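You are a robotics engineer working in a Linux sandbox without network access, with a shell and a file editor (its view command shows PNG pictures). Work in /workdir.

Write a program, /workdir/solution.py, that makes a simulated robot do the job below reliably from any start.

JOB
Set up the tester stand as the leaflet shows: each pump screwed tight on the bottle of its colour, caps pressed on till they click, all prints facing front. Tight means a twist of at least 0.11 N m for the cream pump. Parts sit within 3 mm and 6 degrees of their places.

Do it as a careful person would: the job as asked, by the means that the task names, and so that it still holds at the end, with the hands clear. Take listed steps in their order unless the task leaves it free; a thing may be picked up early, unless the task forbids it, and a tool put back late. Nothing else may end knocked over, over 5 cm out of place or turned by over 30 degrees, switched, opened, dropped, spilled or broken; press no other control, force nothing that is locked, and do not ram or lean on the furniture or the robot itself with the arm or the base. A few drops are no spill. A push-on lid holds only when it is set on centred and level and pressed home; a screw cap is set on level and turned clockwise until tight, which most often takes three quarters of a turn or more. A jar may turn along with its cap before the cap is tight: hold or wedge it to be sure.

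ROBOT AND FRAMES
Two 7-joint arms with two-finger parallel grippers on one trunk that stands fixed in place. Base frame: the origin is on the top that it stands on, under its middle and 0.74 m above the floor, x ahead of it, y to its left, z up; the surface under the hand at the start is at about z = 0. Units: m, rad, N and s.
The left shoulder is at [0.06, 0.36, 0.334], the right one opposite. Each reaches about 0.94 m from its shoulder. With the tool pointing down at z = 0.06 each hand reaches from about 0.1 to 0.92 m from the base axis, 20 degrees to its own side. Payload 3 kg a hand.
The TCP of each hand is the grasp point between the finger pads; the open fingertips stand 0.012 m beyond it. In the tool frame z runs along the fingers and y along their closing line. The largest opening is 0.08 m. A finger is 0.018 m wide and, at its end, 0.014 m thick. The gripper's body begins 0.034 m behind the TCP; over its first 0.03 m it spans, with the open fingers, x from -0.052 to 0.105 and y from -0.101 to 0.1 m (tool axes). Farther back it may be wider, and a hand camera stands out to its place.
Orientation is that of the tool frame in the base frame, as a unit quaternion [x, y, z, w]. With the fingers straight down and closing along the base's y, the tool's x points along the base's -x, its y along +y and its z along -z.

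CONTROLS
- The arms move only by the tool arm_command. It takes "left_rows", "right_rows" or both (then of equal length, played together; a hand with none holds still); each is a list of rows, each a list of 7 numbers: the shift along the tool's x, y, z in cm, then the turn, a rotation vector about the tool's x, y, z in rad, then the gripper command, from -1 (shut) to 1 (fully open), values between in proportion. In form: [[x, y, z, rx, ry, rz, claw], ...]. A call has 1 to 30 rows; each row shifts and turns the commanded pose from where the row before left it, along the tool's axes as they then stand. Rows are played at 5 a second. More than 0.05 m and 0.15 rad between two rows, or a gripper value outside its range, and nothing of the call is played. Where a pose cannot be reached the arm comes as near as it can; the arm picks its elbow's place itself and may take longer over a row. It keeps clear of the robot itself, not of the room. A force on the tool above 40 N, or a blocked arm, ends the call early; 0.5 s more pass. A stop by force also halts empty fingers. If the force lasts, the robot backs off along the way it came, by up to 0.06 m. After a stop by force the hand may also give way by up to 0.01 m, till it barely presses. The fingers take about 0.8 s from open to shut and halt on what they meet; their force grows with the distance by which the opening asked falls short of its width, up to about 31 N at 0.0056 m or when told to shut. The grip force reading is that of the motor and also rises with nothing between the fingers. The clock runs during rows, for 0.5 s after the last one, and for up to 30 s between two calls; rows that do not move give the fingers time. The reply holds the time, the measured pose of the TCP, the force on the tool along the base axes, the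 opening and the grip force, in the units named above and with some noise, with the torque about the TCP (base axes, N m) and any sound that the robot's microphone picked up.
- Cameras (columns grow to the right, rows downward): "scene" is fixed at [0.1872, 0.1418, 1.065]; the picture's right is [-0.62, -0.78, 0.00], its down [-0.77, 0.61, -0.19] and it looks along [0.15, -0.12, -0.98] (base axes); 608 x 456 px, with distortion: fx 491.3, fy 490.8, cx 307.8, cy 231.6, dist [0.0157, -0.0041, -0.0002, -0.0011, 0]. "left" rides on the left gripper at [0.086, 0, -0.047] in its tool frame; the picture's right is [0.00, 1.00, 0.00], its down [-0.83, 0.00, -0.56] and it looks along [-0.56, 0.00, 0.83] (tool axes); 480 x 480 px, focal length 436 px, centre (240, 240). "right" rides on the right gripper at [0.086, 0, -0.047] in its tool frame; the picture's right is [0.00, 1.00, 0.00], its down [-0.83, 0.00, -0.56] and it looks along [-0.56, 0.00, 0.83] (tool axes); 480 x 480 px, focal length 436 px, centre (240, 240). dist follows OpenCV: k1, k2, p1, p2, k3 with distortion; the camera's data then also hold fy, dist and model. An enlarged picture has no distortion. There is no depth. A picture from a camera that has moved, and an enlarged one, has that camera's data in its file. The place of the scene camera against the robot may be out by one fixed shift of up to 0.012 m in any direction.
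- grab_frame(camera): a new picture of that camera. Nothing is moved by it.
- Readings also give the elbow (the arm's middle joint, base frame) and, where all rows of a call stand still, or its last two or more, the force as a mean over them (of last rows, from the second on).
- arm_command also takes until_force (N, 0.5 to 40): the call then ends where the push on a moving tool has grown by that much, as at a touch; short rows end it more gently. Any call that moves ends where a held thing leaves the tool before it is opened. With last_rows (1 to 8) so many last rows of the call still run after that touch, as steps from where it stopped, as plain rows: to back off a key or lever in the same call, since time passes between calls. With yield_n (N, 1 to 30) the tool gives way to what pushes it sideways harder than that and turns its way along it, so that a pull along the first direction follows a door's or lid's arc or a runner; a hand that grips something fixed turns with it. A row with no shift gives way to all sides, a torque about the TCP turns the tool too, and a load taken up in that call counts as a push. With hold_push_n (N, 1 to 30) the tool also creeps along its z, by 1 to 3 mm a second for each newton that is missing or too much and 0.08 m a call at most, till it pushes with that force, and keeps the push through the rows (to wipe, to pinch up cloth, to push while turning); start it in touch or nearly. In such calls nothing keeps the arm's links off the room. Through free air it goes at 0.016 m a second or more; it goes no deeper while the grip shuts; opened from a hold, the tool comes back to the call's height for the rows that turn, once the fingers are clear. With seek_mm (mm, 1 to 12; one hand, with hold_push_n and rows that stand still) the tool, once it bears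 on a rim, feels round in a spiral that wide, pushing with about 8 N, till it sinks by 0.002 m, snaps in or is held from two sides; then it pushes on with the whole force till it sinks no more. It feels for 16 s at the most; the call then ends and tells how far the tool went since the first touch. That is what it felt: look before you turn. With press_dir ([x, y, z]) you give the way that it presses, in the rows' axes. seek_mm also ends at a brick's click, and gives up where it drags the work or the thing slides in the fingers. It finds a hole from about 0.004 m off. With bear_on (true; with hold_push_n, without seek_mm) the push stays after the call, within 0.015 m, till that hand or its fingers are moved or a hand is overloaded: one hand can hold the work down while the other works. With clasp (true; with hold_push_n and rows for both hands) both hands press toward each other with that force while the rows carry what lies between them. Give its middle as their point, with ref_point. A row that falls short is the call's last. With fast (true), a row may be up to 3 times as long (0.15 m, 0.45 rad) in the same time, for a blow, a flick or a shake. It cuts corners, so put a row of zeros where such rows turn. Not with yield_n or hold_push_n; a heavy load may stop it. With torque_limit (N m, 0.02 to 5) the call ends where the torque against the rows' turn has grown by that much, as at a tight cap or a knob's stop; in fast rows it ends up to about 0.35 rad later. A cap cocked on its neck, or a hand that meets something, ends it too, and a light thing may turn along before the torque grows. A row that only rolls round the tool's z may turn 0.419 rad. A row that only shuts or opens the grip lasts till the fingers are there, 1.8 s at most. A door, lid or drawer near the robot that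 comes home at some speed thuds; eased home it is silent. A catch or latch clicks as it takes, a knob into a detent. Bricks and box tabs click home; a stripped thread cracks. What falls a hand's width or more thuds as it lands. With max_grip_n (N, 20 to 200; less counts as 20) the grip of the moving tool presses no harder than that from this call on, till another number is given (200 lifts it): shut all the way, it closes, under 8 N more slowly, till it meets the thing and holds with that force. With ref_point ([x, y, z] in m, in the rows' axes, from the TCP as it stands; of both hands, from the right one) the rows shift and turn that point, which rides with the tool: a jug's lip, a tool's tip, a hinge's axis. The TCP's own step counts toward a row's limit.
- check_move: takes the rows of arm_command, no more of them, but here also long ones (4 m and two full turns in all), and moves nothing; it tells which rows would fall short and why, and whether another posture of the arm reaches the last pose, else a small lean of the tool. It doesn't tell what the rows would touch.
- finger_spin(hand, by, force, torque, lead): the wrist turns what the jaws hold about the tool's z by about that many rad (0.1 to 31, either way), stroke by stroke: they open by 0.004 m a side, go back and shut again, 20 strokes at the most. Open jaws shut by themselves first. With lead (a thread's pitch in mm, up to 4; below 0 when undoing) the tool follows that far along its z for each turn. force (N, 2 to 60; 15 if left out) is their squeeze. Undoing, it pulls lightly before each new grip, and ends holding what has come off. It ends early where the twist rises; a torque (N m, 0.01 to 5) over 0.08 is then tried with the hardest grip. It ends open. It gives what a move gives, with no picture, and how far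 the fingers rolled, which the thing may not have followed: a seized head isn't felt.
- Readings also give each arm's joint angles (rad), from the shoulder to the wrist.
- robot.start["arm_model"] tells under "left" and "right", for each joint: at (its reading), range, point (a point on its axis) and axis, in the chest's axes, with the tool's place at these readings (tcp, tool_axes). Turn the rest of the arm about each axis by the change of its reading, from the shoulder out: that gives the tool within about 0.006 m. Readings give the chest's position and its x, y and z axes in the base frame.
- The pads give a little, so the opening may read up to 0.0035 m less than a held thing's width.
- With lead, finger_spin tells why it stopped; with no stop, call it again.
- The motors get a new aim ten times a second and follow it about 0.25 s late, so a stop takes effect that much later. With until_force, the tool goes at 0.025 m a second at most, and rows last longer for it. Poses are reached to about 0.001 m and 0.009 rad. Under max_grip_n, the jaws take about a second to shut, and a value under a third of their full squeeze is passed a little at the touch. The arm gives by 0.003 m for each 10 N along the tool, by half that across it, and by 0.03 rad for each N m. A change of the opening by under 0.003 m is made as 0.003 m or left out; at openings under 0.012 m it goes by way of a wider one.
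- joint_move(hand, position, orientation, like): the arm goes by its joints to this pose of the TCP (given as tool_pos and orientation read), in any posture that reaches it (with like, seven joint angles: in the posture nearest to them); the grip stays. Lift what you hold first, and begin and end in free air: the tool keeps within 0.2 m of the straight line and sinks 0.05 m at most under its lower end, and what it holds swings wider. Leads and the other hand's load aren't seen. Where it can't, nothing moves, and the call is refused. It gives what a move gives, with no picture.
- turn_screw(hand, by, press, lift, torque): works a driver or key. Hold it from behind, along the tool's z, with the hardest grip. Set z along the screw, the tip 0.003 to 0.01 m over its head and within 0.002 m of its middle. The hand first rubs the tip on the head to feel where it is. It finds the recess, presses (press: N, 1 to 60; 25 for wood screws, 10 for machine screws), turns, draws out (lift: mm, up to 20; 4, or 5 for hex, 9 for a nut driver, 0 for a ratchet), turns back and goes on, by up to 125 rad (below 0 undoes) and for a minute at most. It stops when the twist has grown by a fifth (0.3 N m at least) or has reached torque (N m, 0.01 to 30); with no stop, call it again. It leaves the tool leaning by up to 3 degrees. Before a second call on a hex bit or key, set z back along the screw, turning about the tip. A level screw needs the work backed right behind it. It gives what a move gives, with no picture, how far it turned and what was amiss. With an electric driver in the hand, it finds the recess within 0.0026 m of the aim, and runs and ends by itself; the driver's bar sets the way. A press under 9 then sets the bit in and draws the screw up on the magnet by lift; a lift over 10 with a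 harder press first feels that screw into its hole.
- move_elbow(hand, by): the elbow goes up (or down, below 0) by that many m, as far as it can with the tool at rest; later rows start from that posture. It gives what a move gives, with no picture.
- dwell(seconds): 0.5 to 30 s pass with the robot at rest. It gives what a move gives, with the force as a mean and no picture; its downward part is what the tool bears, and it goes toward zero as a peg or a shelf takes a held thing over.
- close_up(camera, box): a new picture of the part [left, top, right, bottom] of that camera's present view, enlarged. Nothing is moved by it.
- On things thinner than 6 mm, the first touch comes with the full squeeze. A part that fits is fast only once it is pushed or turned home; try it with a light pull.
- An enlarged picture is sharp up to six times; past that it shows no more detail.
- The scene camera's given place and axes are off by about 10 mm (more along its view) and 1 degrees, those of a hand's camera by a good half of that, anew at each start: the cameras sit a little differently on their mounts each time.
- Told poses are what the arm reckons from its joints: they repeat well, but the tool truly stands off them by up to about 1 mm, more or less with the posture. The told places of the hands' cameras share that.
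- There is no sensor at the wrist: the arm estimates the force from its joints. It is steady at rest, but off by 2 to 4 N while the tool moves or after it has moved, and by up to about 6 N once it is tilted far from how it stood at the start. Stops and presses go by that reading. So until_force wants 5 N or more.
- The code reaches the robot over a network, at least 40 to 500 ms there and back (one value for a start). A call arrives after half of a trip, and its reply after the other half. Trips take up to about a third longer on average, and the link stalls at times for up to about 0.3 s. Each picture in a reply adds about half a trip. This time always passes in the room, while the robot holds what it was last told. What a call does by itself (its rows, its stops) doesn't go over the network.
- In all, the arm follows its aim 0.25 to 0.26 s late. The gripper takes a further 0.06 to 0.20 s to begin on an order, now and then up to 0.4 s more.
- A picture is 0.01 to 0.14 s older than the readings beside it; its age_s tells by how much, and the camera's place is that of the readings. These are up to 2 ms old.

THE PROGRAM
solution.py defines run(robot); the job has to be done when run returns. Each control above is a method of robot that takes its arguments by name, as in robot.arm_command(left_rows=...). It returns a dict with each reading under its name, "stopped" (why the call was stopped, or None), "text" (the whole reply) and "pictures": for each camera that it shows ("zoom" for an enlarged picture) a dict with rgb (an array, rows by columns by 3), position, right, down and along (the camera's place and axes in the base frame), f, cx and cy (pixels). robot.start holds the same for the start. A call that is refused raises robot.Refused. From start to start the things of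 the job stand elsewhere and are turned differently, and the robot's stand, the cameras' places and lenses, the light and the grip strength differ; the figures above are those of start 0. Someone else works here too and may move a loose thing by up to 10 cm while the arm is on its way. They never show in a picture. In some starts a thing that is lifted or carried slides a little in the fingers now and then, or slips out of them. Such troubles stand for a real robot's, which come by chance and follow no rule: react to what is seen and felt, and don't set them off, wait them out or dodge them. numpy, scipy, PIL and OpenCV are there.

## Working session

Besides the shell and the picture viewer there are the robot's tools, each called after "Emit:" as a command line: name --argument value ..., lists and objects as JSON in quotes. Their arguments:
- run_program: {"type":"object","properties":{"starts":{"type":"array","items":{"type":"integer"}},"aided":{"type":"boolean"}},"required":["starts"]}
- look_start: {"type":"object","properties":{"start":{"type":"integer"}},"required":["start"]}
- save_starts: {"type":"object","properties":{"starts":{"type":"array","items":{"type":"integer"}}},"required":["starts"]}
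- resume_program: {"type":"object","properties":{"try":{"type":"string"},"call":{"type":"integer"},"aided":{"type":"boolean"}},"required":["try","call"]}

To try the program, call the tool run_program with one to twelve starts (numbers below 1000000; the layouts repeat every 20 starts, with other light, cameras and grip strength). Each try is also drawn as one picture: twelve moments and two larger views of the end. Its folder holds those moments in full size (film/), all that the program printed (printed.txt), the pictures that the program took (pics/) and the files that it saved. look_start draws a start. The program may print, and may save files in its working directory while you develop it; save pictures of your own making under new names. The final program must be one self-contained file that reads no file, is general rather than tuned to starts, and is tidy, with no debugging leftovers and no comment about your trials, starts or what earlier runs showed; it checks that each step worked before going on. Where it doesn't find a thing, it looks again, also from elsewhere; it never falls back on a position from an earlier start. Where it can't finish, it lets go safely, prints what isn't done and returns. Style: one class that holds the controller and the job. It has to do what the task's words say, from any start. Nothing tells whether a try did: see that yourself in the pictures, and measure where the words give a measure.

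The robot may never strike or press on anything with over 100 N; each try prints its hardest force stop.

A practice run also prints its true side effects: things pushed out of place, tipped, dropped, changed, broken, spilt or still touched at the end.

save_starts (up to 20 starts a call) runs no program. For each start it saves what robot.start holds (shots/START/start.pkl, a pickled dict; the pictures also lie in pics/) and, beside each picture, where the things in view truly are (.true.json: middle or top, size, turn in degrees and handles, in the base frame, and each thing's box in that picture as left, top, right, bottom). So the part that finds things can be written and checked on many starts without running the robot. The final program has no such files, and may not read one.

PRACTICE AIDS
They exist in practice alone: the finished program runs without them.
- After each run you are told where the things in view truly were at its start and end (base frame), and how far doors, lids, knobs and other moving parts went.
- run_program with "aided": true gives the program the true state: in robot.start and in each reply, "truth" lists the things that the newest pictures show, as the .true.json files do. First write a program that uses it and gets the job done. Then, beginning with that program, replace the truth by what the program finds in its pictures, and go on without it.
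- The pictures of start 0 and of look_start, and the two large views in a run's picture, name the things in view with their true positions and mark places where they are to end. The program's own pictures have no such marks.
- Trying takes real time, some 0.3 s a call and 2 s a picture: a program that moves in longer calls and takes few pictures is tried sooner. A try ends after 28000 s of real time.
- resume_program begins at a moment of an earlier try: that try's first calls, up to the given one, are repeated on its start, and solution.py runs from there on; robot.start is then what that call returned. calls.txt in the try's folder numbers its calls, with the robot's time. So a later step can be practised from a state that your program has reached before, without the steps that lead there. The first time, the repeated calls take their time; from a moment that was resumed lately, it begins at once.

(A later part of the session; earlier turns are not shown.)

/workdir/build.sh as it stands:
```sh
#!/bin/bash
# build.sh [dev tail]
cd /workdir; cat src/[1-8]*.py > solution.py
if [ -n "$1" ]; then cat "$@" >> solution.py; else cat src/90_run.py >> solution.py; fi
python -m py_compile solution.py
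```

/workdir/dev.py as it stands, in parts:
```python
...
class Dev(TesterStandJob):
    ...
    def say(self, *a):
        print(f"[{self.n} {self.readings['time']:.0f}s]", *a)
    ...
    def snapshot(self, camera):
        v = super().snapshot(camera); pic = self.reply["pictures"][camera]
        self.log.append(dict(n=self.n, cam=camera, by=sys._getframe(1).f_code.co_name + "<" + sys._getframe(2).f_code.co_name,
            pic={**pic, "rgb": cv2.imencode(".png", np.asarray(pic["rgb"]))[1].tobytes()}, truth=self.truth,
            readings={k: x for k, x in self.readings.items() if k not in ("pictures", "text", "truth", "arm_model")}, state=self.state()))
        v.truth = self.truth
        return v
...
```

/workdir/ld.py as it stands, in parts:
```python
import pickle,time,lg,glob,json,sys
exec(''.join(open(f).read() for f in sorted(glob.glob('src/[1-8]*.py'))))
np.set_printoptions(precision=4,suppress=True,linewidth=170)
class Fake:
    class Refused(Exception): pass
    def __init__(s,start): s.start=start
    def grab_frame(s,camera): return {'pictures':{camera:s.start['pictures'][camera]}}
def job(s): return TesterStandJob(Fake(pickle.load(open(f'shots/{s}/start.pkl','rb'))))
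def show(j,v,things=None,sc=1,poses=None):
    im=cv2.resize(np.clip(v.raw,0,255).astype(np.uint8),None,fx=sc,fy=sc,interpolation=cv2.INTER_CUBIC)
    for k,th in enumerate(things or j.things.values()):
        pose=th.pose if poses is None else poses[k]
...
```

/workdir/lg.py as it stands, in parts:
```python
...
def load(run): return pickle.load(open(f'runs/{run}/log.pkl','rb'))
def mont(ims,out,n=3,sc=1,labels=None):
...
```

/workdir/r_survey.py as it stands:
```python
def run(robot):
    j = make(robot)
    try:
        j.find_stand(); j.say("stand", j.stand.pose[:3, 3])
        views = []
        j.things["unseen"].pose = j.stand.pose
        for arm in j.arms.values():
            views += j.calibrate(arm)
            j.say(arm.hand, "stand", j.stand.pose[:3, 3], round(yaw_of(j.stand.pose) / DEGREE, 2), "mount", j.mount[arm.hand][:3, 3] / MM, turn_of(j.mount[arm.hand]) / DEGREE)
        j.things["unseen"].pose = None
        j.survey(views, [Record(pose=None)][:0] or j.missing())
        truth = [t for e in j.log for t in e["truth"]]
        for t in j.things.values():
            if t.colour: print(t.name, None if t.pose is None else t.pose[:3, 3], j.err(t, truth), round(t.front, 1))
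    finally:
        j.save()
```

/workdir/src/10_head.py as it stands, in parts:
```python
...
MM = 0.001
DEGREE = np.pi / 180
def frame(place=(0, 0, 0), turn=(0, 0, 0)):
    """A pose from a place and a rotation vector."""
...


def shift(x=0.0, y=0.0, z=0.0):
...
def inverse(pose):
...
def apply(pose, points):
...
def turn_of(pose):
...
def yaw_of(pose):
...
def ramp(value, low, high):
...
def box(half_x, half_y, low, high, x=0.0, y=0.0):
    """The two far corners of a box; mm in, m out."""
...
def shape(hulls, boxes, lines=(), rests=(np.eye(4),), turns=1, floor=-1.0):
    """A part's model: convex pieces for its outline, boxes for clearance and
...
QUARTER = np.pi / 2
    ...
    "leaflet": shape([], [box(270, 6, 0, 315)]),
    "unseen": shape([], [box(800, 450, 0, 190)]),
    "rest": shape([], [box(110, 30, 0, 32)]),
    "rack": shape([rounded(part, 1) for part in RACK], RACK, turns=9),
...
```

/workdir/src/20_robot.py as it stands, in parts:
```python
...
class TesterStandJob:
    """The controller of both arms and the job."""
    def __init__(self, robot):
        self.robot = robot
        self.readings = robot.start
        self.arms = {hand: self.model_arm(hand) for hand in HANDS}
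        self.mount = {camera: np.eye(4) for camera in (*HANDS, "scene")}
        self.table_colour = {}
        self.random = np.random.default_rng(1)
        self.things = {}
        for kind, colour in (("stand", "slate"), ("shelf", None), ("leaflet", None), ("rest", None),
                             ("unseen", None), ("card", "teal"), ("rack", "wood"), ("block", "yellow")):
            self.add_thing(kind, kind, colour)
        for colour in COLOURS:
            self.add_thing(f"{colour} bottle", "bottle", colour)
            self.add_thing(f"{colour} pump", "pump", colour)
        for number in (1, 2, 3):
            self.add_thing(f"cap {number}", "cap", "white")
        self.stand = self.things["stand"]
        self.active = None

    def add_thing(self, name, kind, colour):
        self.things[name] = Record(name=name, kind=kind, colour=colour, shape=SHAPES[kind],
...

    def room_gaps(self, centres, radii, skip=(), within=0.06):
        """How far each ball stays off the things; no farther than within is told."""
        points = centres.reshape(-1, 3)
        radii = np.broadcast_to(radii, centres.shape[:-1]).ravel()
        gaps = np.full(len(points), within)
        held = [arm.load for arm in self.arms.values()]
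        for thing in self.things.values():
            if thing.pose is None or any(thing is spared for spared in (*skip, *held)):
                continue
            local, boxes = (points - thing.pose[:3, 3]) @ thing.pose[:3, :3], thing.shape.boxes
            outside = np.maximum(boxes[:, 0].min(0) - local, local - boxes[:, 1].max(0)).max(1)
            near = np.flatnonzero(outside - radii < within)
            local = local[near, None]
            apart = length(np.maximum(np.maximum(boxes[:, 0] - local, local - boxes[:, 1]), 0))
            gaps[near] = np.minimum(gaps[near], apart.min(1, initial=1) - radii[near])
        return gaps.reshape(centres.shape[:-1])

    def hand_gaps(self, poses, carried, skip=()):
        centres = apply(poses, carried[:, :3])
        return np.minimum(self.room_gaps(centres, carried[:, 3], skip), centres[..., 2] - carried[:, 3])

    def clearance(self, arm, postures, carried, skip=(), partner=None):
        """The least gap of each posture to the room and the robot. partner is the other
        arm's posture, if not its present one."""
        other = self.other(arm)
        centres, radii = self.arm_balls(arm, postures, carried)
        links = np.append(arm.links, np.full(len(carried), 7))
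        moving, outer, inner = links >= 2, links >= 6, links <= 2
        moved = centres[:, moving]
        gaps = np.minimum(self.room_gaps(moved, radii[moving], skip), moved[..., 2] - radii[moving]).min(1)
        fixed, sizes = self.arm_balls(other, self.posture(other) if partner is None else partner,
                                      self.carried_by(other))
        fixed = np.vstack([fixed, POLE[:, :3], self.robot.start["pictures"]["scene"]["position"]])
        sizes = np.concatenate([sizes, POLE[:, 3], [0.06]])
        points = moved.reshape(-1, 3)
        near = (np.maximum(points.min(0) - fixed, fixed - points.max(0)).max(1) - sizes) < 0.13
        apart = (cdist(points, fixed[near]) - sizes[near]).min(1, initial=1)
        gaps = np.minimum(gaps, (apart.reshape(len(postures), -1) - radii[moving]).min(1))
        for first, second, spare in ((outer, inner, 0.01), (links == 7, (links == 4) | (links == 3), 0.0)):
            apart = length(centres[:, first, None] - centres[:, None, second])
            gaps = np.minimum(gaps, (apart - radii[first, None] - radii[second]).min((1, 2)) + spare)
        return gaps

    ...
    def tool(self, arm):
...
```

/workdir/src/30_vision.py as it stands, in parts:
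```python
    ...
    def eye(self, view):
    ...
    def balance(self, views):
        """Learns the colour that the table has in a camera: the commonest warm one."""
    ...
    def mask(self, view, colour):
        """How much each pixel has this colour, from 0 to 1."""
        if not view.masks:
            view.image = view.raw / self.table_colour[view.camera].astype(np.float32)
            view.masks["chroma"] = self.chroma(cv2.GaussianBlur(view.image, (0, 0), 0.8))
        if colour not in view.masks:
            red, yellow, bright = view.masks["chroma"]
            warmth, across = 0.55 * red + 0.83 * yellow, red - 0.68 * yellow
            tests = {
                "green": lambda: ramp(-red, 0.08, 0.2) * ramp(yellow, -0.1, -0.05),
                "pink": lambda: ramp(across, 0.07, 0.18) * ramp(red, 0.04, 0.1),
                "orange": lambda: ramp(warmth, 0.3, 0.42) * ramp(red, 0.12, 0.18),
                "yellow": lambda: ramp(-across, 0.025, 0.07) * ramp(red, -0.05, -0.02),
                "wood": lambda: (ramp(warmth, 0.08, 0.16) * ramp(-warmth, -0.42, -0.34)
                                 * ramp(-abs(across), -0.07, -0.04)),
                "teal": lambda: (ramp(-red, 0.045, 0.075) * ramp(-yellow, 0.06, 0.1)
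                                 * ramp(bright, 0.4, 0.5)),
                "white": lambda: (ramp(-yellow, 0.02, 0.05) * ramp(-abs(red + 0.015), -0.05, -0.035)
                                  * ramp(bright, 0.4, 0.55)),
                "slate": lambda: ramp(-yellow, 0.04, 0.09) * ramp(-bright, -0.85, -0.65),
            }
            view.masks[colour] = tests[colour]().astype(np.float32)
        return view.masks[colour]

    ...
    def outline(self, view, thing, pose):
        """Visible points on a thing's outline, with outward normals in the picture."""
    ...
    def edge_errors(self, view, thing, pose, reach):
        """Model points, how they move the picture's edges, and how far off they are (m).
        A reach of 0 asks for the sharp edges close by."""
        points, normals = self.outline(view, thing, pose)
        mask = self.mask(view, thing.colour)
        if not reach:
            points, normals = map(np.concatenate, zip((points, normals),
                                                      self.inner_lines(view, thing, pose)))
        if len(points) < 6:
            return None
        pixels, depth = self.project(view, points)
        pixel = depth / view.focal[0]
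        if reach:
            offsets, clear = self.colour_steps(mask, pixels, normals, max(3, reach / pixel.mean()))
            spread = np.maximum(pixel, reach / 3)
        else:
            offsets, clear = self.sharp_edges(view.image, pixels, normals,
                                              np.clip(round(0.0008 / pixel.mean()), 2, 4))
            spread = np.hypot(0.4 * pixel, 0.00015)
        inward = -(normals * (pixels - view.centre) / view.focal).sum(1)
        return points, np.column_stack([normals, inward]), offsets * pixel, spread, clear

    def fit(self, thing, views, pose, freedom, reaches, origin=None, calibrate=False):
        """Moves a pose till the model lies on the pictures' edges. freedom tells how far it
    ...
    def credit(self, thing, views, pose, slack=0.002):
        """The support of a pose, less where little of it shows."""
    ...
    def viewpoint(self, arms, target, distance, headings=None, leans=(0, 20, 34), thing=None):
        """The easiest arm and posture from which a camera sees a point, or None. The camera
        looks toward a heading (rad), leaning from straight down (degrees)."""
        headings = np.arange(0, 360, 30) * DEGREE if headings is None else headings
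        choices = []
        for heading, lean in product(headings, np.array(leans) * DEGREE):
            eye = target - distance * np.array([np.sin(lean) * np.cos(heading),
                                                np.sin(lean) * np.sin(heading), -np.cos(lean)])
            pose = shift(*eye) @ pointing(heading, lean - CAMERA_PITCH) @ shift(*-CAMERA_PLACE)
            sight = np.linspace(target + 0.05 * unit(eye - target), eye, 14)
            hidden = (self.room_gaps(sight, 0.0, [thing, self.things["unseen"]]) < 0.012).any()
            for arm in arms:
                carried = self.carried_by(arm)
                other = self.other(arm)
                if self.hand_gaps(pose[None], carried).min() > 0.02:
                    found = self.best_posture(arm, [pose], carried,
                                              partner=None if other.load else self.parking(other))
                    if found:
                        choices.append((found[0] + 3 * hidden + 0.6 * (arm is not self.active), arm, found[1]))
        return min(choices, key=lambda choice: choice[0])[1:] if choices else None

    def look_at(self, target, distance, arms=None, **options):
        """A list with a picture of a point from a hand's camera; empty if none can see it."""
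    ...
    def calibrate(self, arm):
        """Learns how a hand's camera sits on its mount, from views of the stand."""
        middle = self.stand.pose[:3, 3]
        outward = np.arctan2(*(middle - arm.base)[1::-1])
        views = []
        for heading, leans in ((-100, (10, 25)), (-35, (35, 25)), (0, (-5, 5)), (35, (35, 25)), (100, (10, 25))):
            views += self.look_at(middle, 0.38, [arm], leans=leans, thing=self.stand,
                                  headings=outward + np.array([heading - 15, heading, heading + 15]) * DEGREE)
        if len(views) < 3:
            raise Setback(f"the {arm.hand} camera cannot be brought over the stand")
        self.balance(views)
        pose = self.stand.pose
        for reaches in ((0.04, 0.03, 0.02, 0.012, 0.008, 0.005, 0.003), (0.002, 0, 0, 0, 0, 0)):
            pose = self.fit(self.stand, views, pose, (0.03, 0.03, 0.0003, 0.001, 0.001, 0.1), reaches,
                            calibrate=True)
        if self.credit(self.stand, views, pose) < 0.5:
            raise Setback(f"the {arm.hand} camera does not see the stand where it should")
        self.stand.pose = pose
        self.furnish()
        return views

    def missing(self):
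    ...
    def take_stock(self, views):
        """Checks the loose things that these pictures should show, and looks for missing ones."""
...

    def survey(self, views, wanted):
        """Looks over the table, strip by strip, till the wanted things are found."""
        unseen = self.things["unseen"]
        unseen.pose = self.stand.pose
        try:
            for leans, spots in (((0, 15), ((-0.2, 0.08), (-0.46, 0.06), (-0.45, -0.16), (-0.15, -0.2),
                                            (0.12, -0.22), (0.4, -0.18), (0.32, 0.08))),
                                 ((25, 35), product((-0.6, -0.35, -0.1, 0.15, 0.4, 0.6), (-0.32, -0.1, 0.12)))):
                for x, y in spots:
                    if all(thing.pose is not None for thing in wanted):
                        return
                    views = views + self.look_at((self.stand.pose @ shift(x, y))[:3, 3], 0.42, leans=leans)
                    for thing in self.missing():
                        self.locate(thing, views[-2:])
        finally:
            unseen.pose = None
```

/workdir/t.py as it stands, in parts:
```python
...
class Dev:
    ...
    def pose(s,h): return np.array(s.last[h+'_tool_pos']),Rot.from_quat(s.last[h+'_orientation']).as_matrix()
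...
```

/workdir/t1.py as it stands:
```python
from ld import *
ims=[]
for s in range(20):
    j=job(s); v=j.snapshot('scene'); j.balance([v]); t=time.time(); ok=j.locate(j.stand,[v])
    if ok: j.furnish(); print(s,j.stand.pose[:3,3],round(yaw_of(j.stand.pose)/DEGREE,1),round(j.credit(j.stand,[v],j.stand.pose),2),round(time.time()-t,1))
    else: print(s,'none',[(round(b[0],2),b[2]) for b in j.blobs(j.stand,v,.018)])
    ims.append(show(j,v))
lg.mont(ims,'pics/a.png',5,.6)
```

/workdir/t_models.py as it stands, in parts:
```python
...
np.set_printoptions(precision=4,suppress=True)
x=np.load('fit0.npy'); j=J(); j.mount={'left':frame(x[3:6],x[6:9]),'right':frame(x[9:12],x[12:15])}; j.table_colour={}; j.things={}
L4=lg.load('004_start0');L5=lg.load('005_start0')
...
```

```bash
cd /workdir && wc -l src/* && cat >> ld.py <<'EOF'
exec(open('dev.py').read())
class Replay:
    """R=Replay('011_start0'); v=R.view(i) restores the job's state at picture i"""
    def __init__(s,run):
        s.d=pickle.load(open(f'runs/{run}/log.pkl','rb')); s.log=s.d['log']; s.fake=Fake(s.d['start']); s.j=Dev(s.fake); s.j.readings=s.log[0]['readings']
    def restore(s,st):
        j=s.j; j.mount=dict(st['mount']); j.table_colour=dict(st['table'])
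        for k,(p,pl,fr) in st['things'].items():
            if k in j.things: t=j.things[k]; t.pose,t.placed,t.front=p,pl,fr
        for h,(l,g,o) in st['arms'].items(): a=j.arms[h]; a.load,a.grasp,a.opening=j.things[l] if l else None,g,o
    def view(s,i,restore=True):
        e=s.log[i]; j=s.j
        if restore: s.restore(e['state'])
        j.readings=e['readings']; j.truth=e['truth']
        pic={**e['pic'],'rgb':cv2.imdecode(np.frombuffer(e['pic']['rgb'],np.uint8),1)}
        s.fake.grab_frame=lambda camera:{'pictures':{camera:pic}}
        v=TesterStandJob.snapshot(j,e['cam']); v.truth=e['truth']; return v
    def index(s): return ' '.join(f"{i}:{e['n']}{e['cam'][0]}:{e['by']}" for i,e in enumerate(s.log))
EOF
cat > rv.py <<'EOF'
# rv.py RUN ncols scale idx..   (overlay = the state just after that picture was used)
from ld import *
R=Replay(sys.argv[1])
if len(sys.argv)<3: print(R.index()); sys.exit()
ims=[]; idx=[int(i)%len(R.log) for i in sys.argv[4:]]
for i in idx:
    v=R.view(i); nxt=R.log[i+1]['state'] if i+1<len(R.log) else R.d['end']
    held=[a.load for a in R.j.arms.values() if a.load]; R.restore(nxt)
    for a in R.j.arms.values():
        if a.load and a.load in held: a.load.pose=R.j.tool(a)@inverse(a.grasp)
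        elif a.load: a.load.pose=R.log[i]['state']['things'][a.load.name][0]
    ims.append(show(R.j,v))
lg.mont(ims,'pics/a.png',int(sys.argv[2]),float(sys.argv[3]),[f"{i} n{R.log[i]['n']} {R.log[i]['by']}" for i in idx])
EOF
python rv.py 011_start0 3 1 0 1 2 3 4 5
```

```text
  210 src/10_head.py
  380 src/20_robot.py
  467 src/30_vision.py
 1057 total
```

View /workdir/pics/a.png

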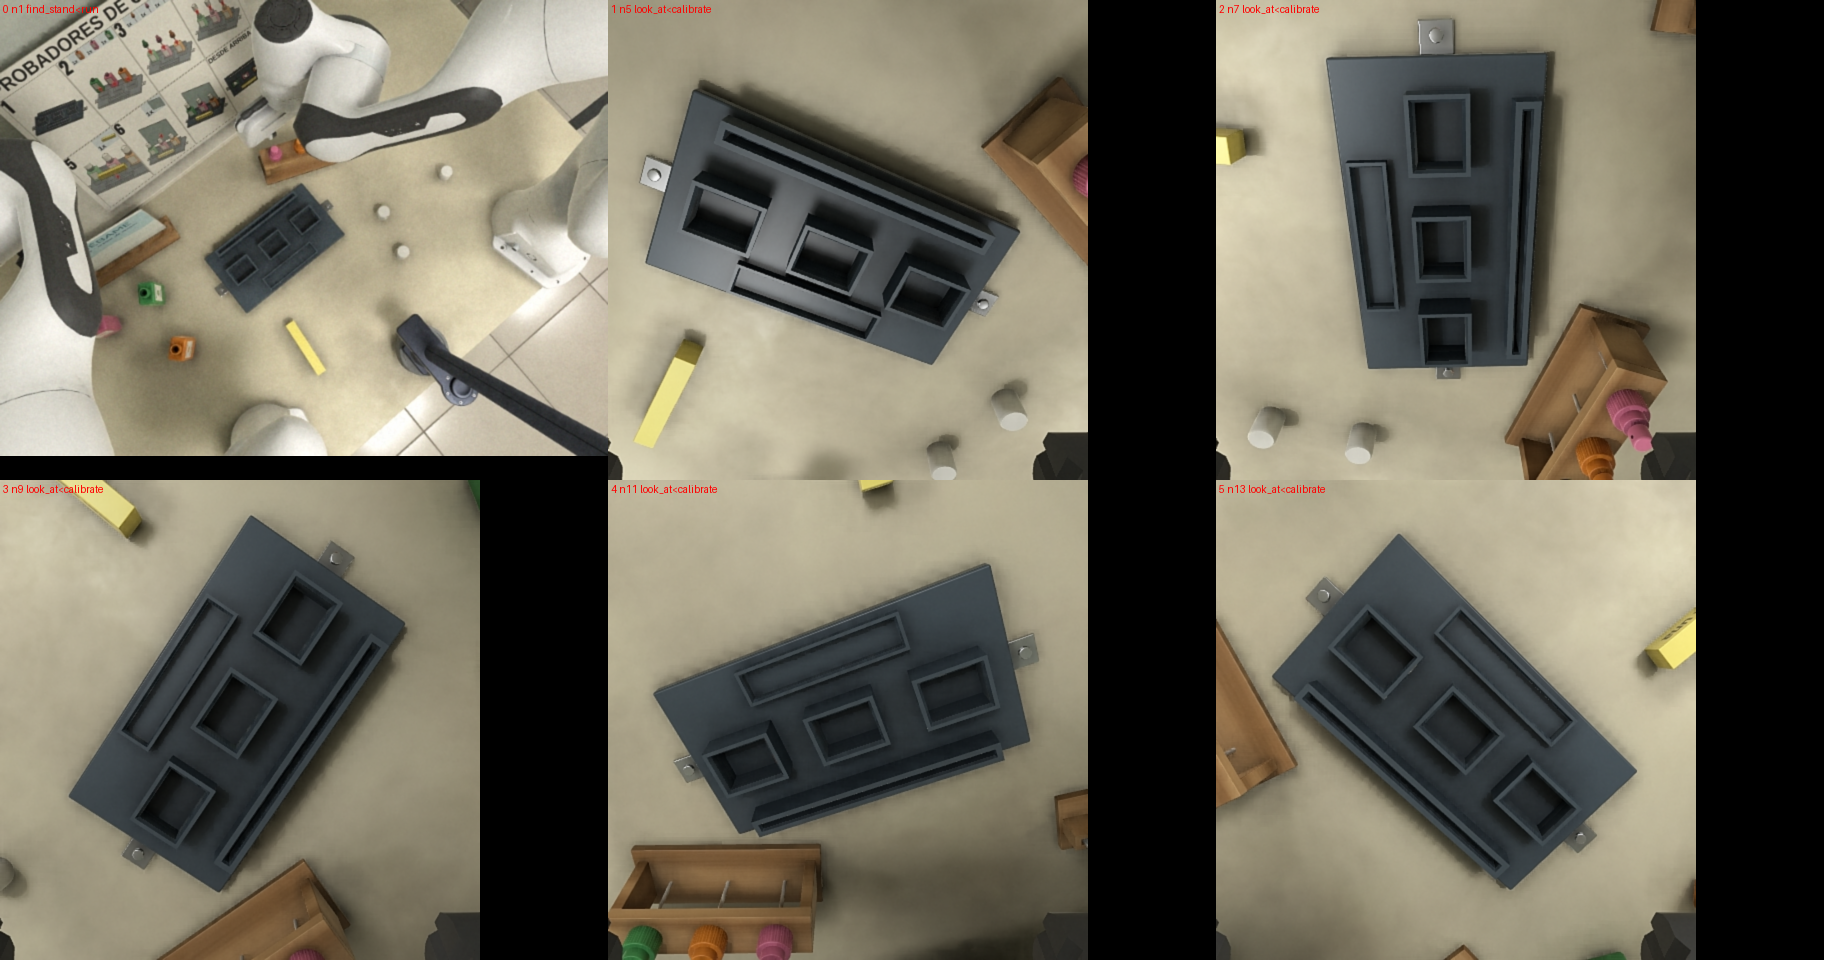

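```bash
cd /workdir && python - <<'EOF'
s=open('src/10_head.py').read()
s=s.replace('''    "unseen": shape([], [box(800, 450, 0, 190)]),\n''','')
open('src/10_head.py','w').write(s)
s=open('src/20_robot.py').read()
s=s.replace('("unseen", None), ','')
s=s.replace('''        self.active = None
''','''        self.active = None
        self.floor = 0.19  # the arms keep above the tallest part till the table is surveyed
''')
s=s.replace('''        gaps = np.full(len(points), within)
''','''        gaps = np.minimum(points[:, 2] - radii - floor, within)
''').replace('''    def room_gaps(self, centres, radii, skip=(), within=0.06):
        """How far each ball stays off the things; no farther than within is told."""''','''    def room_gaps(self, centres, radii, skip=(), floor=-1.0, within=0.06):
        """How far each ball stays off the things and above a floor; at most within."""''')
s=s.replace('''        centres = apply(poses, carried[:, :3])
        return np.minimum(self.room_gaps(centres, carried[:, 3], skip), centres[..., 2] - carried[:, 3])
''','''        return self.room_gaps(apply(poses, carried[:, :3]), carried[:, 3], skip, self.floor)
''').replace('np.minimum(self.room_gaps(moved, radii[moving], skip), moved[..., 2] - radii[moving]).min(1)','self.room_gaps(moved, radii[moving], skip, self.floor).min(1)')
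open('src/20_robot.py','w').write(s)
s=open('src/30_vision.py').read()
s=s.replace('[thing, self.things["unseen"]]','[thing]')
i=s.index('    def survey(')
s=s[:i]+'''    def survey(self, wanted):
        """Looks over the table, spot by spot, till the wanted things are found."""
        views = []
        for leans, spots in (((0, 15), ((-0.2, 0.08), (-0.46, 0.06), (-0.45, -0.16), (-0.15, -0.2),
                                        (0.12, -0.22), (0.4, -0.18), (0.32, 0.08))),
                             ((25, 35), product((-0.6, -0.35, -0.1, 0.15, 0.4, 0.6), (-0.32, -0.1, 0.12)))):
            for x, y in spots:
                if all(thing.pose is not None for thing in wanted):
                    return
                views += self.look_at((self.stand.pose @ shift(x, y))[:3, 3], 0.42, leans=leans)
                self.take_stock(views[-2:])
'''
open('src/30_vision.py','w').write(s)
s=open('r_survey.py').read()
s=s.replace('        j.things["unseen"].pose = j.stand.pose\n','').replace('''        j.things["unseen"].pose = None
        j.survey(views, [Record(pose=None)][:0] or j.missing())''','''        j.take_stock(views); j.say("missing", [t.name for t in j.missing()])
        j.survey(j.missing())''')
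s=s.replace('''    finally:''','''    except Setback as e:
        j.say("SETBACK", e)
    finally:''')
open('r_survey.py','w').write(s)
EOF
cat > t2.py <<'EOF'
from ld import *
for run in sys.argv[1:]:
    R=Replay(run); j=R.j; idx=[i for i,e in enumerate(R.log) if 'calibrate' in e['by'] and e['cam']=='left']; V=[R.view(i) for i in idx]; j.balance(V); pose=j.stand.pose
    for reaches in ((0.04, 0.03, 0.02, 0.012, 0.008, 0.005, 0.003), (0.002, 0, 0, 0, 0, 0),(0,0,0)):
        t=time.time(); pose=j.fit(j.stand,V,pose,(0.03, 0.03, 0.0003, 0.001, 0.001, 0.1),reaches,calibrate=True)
        print(run,pose[:3,3],round(yaw_of(pose)/DEGREE,2),j.mount['left'][:3,3]/MM,turn_of(j.mount['left'])/DEGREE,j.credit(j.stand,V,pose),round(time.time()-t,1))
    print([round(float(np.median(abs(j.edge_errors(v,j.stand,pose,0)[2]))/MM),2) for v in V])
x=np.load('fit0.npy'); print(x[3:6]/MM,x[6:9]/DEGREE)
EOF
python t2.py 011_start0 011_start7 011_start12 011_start15
```

```text
011_start0 [0.3598 0.0999 0.0001] -90.22 [ 4.8603 -5.59   11.9754] [-0.4638  0.3246  0.1229] 0.8847628 0.1
011_start0 [ 0.3599  0.0997 -0.0001] -89.94 [ 3.5772 -1.9208 13.9994] [ 0.0491  0.5029 -0.1431] 0.8747032 0.1
011_start0 [ 0.3599  0.0997 -0.0002] -89.9 [ 3.5411 -1.9674 14.0802] [ 0.0469  0.5079 -0.1793] 0.8744827 0.1
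[0.07, 0.11, 0.08, 0.06, 0.05]
011_start7 [ 0.3953 -0.1699 -0.    ] -45.6 [ 1.655  -4.6131  3.1215] [-0.0958 -0.2403  0.7057] 0.8208431 0.1
011_start7 [ 0.3959 -0.1693  0.    ] -43.97 [-2.6026 -0.72    6.0065] [ 0.4008  0.4061 -0.7812] 0.74888635 0.1
011_start7 [ 0.396  -0.1692 -0.    ] -43.65 [-3.3545 -0.7521  6.0568] [ 0.3965  0.5229 -1.0829] 0.74946386 0.1
[0.12, 0.17, 0.19, 0.13, 0.11]
011_start12 [ 0.3598 -0.1002  0.0002] -90.14 [ 5.7007 -2.8987 -1.1767] [-0.7133  0.1324 -0.1224] 0.8559115 0.1
011_start12 [ 0.3603 -0.1002  0.0007] -90.51 [ 5.9588  2.3335 -0.4666] [-0.0343  0.0854  0.2126] 0.82640374 0.1
011_start12 [ 0.3603 -0.1002  0.001 ] -90.53 [ 6.0559  2.4848 -0.7274] [-0.0239  0.0727  0.2271] 0.826117 0.1
[0.11, 0.1, 0.07, 0.19, 0.12]
011_start15 [ 0.3598 -0.1988  0.0003] -90.13 [ 2.5089 -7.7419  4.8595] [-0.254  -0.2813  0.2354] 0.82316446 0.1
011_start15 [ 0.3605 -0.1989  0.0007] -91.04 [ 2.0069 -1.5211  5.7059] [ 0.6099 -0.2179  1.1796] 0.7864392 0.1
011_start15 [ 0.3605 -0.1988  0.0011] -91.11 [ 2.2282 -1.2637  5.3626] [ 0.6307 -0.2477  1.2474] 0.7878888 0.1
[0.21, 0.17, 0.27, 0.15, 0.13]
[ 3.9173 -1.7199 14.6259] [0.0565 0.4147 0.0205]
```

```bash
cd /workdir && cat > t2.py <<'EOF'
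from ld import *
for run,P in (('011_start0',frame((.36,.1,0),(0,0,-QUARTER))),('011_start12',frame((.36,-.1,0),(0,0,-QUARTER))),('011_start15',frame((.36,-.2,0),(0,0,-QUARTER)))):
    R=Replay(run); j=R.j; idx=[i for i,e in enumerate(R.log) if 'calibrate' in e['by'] and e['cam']=='left']; V=[R.view(i) for i in idx]; j.balance(V)
    for i,v in zip(idx,V):
        j.mount['left']=np.eye(4)
        for k in range(3): j.fit(j.stand,[v],P,[1e-6]*6,(.02,.01,.005,.003,.002,0,0,0,0) if k==0 else (0,0,0),calibrate=True)
        e=j.edge_errors(v,j.stand,P,0)
        print(run,j.mount['left'][:3,3]/MM,turn_of(j.mount['left'])/DEGREE,round(float(np.median(abs(e[2]))/MM),2),R.log[i]['pic'].get('age_s'),np.array(R.log[i]['readings']['left_joint angles']))
EOF
python t2.py
```

```text
011_start0 [ 4.0536 -1.76   13.8186] [ 0.0907  0.3973 -0.1307] 0.07 0.021 [ 0.503 -0.283  0.086  2.534 -0.152  0.808 -2.046]
011_start0 [ 2.8427 -1.6052 13.5549] [0.1567 0.634  0.0183] 0.09 0.034 [ 0.557 -0.485  0.044  2.672 -0.129  1.038 -0.93 ]
011_start0 [ 2.134  -3.0906 13.9126] [-0.1052  0.7999 -0.0521] 0.09 0.035 [ 0.99  -0.024 -0.208  2.152 -0.101  1.513 -0.168]
011_start0 [ 3.996  -2.0677 13.7138] [ 0.0049  0.468  -0.0595] 0.05 0.015 [ 1.011 -0.564 -0.229  2.71  -0.059  1.122  0.487]
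011_start0 [ 3.5525 -1.9346 13.9708] [ 0.0034  0.528  -0.1015] 0.05 0.043 [ 0.768 -0.339 -0.182  2.532  0.401  1.07   1.145]
011_start12 [ 15.2533 -17.8568   0.6296] [-2.8016 -1.3192 -0.7648] 0.36 0.029 [ 0.646  0.099  0.22   2.089 -0.213  0.925 -1.726]
011_start12 [ 3.347   3.1287 -0.5743] [ 0.1401  0.4534 -0.2037] 0.11 0.049 [ 0.654 -0.04   0.225  2.229 -0.141  1.045 -0.885]
011_start12 [ 3.7312  1.4719 -0.0287] [-0.0918  0.4321 -0.2725] 0.06 0.028 [ 0.883  0.419  0.164  1.55  -0.157  1.681 -0.154]
011_start12 [ 6.0975  3.0175 -0.4766] [ 0.2512  0.1039 -0.2343] 0.11 0.054 [ 0.852 -0.091  0.154  2.276  0.079  1.101  0.344]
011_start12 [4.8986 1.5556 0.5534] [-0.1047  0.2863 -0.2705] 0.05 0.023 [0.763 0.089 0.101 2.063 0.447 1.119 1.154]
011_start15 [  2.8984 -11.4183   6.2282] [-0.7593 -0.2837  0.1282] 0.41 0.134 [ 0.876  0.394  0.117  1.667 -0.227  1.051 -1.716]
011_start15 [-2.2049 -1.4004  6.4961] [0.5889 0.4364 0.1645] 0.09 0.138 [ 0.855  0.26   0.152  1.836 -0.185  1.148 -0.845]
011_start15 [-2.7229 -1.5875  6.2765] [0.3609 0.452  0.3279] 0.06 0.111 [ 1.079  0.944  0.075  0.67  -0.164  2.023 -0.218]
011_start15 [-0.4917 -0.637   6.4719] [0.7754 0.0456 0.1176] 0.1 0.114 [1.033 0.208 0.068 1.897 0.045 1.185 0.367]
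011_start15 [-1.34   -1.9209  6.4387] [0.7011 0.168  0.1883] 0.06 0.128 [0.89  0.391 0.089 1.642 0.407 1.216 1.232]
```

```bash
cd /workdir && cat > t2.py <<'EOF'
from ld import *
ims=[]
for run,P in (('011_start12',frame((.36,-.1,0),(0,0,-QUARTER))),('011_start15',frame((.36,-.2,0),(0,0,-QUARTER)))):
    R=Replay(run); j=R.j; idx=[i for i,e in enumerate(R.log) if 'calibrate' in e['by'] and e['cam']=='left']; V=[R.view(i) for i in idx]; j.balance(V)
    j.fit(j.stand,V[1:],P,[1e-6]*6,(.02,.01,.005,.003,.002,0,0,0,0),calibrate=True)
    j.stand.pose=P
    for v in V[:2]:
        ims+=[show(j,v)]
    ims+=[np.uint8(j.mask(V[0],'slate')*255)]
lg.mont(ims,'pics/a.png',3,1.2)
EOF
python t2.py
```

```text
(no output)
```

View /workdir/pics/a.png

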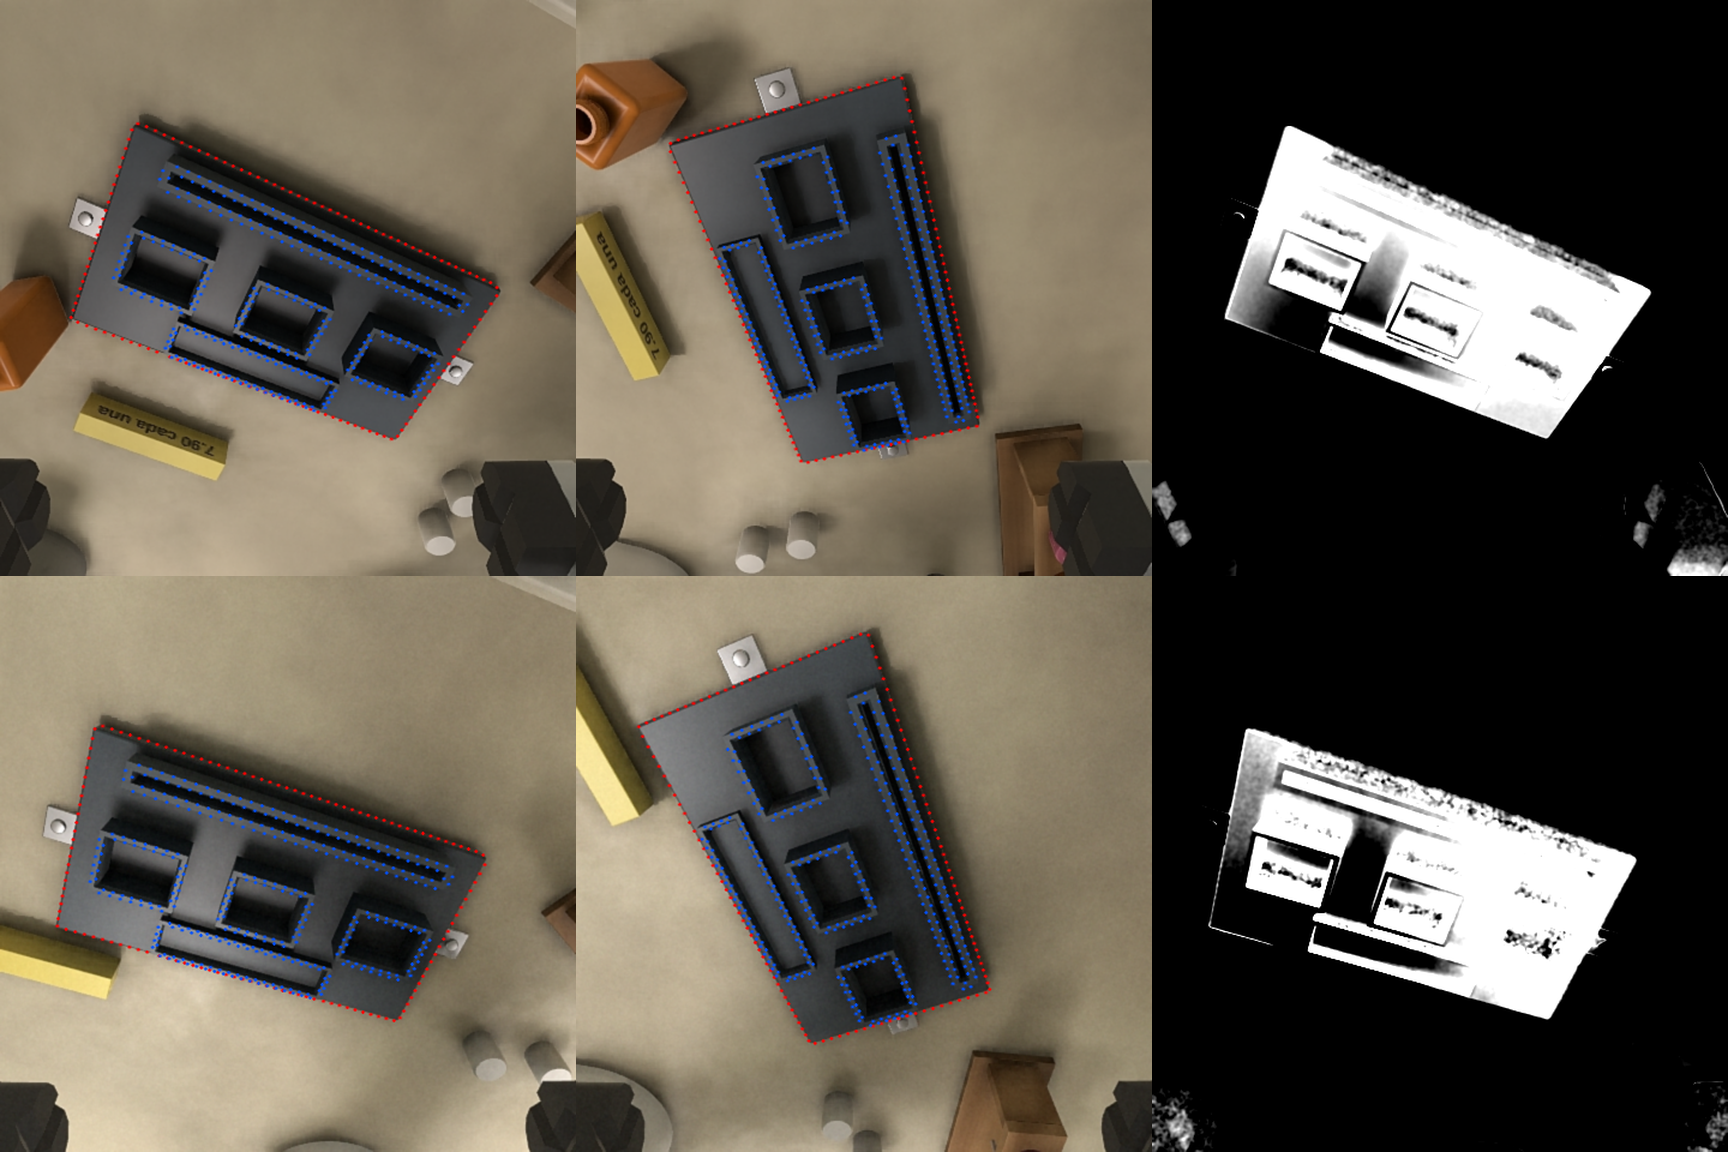

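```bash
cd /workdir && python - <<'EOF'
s=open('src/30_vision.py').read()
s=s.replace('''"slate": lambda: ramp(-yellow, 0.04, 0.09) * ramp(-bright, -0.85, -0.65),''','''"slate": lambda: np.maximum(ramp(-yellow, 0.04, 0.08) * ramp(-bright, -1.1, -0.9),
                                            ramp(-bright, -0.2, -0.12)),''')
s=s.replace('''        A reach of 0 asks for the sharp edges close by."""''','''        A reach above 0 looks that far for the end of the thing's colour, one below 0 for a
        sharp edge; 0 takes the sharp edges close by, with those inside the outline."""''')
s=s.replace('''        if reach:
            offsets, clear = self.colour_steps''','''        if reach > 0:
            offsets, clear = self.colour_steps''').replace('np.clip(round(0.0008 / pixel.mean()), 2, 4))','np.clip(round((-reach or 0.0008) / pixel.mean()), 2, 8))')
s=s.replace("(0.002, 0, 0, 0, 0, 0)):","(-0.004, -0.003, -0.002, -0.002, 0, 0, 0, 0)):")
open('src/30_vision.py','w').write(s)
EOF
cat > t2.py <<'EOF'
from ld import *
for run in sys.argv[1:]:
    R=Replay(run); j=R.j; idx=[i for i,e in enumerate(R.log) if 'calibrate' in e['by'] and e['cam']=='left']; V=[R.view(i) for i in idx]; j.balance(V); pose=j.stand.pose
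    for reaches in ((0.04, 0.03, 0.02, 0.012, 0.008, 0.005, 0.003), (-0.004, -0.003, -0.002, -0.002),(0,0,0,0)):
        t=time.time(); pose=j.fit(j.stand,V,pose,(0.03, 0.03, 0.0003, 0.001, 0.001, 0.1),reaches,calibrate=True)
        print(run,pose[:3,3],round(yaw_of(pose)/DEGREE,2),j.mount['left'][:3,3]/MM,turn_of(j.mount['left'])/DEGREE,j.credit(j.stand,V,pose),round(time.time()-t,1))
    print([round(float(np.median(abs(j.edge_errors(v,j.stand,pose,0)[2]))/MM),2) for v in V])
EOF
python t2.py 011_start0 011_start7 011_start12 011_start15; python t1.py | awk '{printf "%s ",$(NF-1)}'; ./build.sh dev.py r_survey.py
```

```text
011_start0 [0.3595 0.0999 0.0001] -89.98 [ 4.5166 -6.7085 12.3693] [-0.5983  0.366  -0.1466] 0.93305874 0.1
011_start0 [0.3598 0.0997 0.0003] -89.25 [ 2.885  -0.8598 13.3262] [ 0.1961  0.6324 -0.7992] 0.88512826 0.0
011_start0 [ 0.3598  0.0997 -0.    ] -89.69 [ 3.0951 -1.7711 13.8818] [ 0.0702  0.58   -0.3833] 0.88577604 0.1
[0.08, 0.11, 0.09, 0.07, 0.06]
011_start7 [ 0.3952 -0.1701  0.0002] -45.25 [ 0.5005 -5.8187  3.8064] [-0.2336 -0.0995  0.3837] 0.8920027 0.1
011_start7 [ 0.3949 -0.1705  0.0007] -45.72 [ 0.6538 -4.111   4.1697] [-0.0632 -0.1472  0.8224] 0.88328516 0.0
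011_start7 [ 0.3959 -0.1694  0.0004] -44.11 [-2.3772 -0.3338  5.5855] [ 0.4348  0.3734 -0.6487] 0.79885185 0.1
[0.15, 0.2, 0.2, 0.14, 0.14]
011_start12 [ 0.3596 -0.1002  0.0003] -89.92 [ 5.4678 -3.1647 -0.5771] [-0.7163  0.1608 -0.4061] 0.9160264 0.1
011_start12 [ 0.3599 -0.1002  0.0013] -89.96 [ 4.989  -1.4035 -1.3776] [-0.5403  0.2312 -0.322 ] 0.9042552 0.0
011_start12 [ 0.3603 -0.1003  0.0012] -90.52 [ 5.9505  2.4041 -0.9838] [-0.0506  0.0911  0.2208] 0.8682754 0.1
[0.12, 0.1, 0.08, 0.15, 0.12]
011_start15 [ 0.3597 -0.1987  0.0003] -90.04 [ 2.1168 -7.0724  5.3477] [-0.1491 -0.2185  0.1333] 0.9154122 0.1
011_start15 [ 0.3601 -0.1988  0.0015] -90.34 [ 1.6612 -4.6772  4.476 ] [ 0.1478 -0.155   0.4485] 0.9039179 0.0
011_start15 [ 0.3606 -0.1988  0.0017] -90.98 [ 2.1765 -1.2753  4.7781] [ 0.5941 -0.2331  1.1173] 0.8673381 0.1
[0.25, 0.2, 0.24, 0.18, 0.15]
0.89 0.82 0.8 0.83 0.87 0.88 0.72 0.84 0.85 0.81 0.74 0.78 0.86 0.67 0.88 0.82 0.87 0.88 0.78 0.81 
```

```bash
cd /workdir && cat > t2.py <<'EOF'
from ld import *
ims=[]
for run,P in (('011_start12',frame((.36,-.1,0),(0,0,-QUARTER))),('011_start15',frame((.36,-.2,0),(0,0,-QUARTER)))):
    R=Replay(run); j=R.j; idx=[i for i,e in enumerate(R.log) if 'calibrate' in e['by'] and e['cam']=='left']; V=[R.view(i) for i in idx]; j.balance(V)
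    j.fit(j.stand,V[1:],P,[1e-6]*6,(.02,.01,.005,.003,.002,0,0,0,0),calibrate=True); M=j.mount['left'].copy()
    for v in V:
        j.mount['left']=M.copy(); e0=j.edge_errors(v,j.stand,P,0)
        j.fit(j.stand,[v],P,[1e-6]*6,(0,)*8,calibrate=True); e=j.edge_errors(v,j.stand,P,0)
        print(run,j.mount['left'][:3,3]/MM,turn_of(j.mount['left'])/DEGREE,round(float(np.median(abs(e0[2]))/MM),2),round(float(np.median(abs(e[2]))/MM),2))
    j.mount['left']=M; j.stand.pose=P
    im=show(j,V[0],sc=3); ims.append(im[250:1150,150:1300])
lg.mont(ims,'pics/a.png',2,.8)
EOF
python t2.py
```

```text
011_start12 [5.0554 1.9248 0.4259] [-0.0761  0.1442 -0.3303] 0.48 0.07
011_start12 [ 3.3559  3.074  -0.5609] [ 0.1317  0.4518 -0.2055] 0.3 0.11
011_start12 [ 3.6955  1.489  -0.0291] [-0.0895  0.4377 -0.272 ] 0.09 0.06
011_start12 [ 5.9505  2.8447 -0.4628] [ 0.2232  0.127  -0.2268] 0.31 0.11
011_start12 [4.8227 1.6059 0.5534] [-0.0964  0.2981 -0.2691] 0.14 0.05
011_start15 [-1.2099 -1.7457  6.8582] [0.5585 0.2875 0.2924] 0.42 0.07
011_start15 [-2.0795 -1.4825  6.534 ] [0.5766 0.4148 0.1547] 0.3 0.09
011_start15 [-1.7516 -5.3445  6.2139] [0.1623 0.4019 0.3312] 0.33 0.1
011_start15 [-0.5033 -0.7363  6.4827] [0.7592 0.0478 0.1205] 0.16 0.1
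011_start15 [-1.281  -2.0044  6.4316] [0.6873 0.1586 0.1876] 0.29 0.06
```

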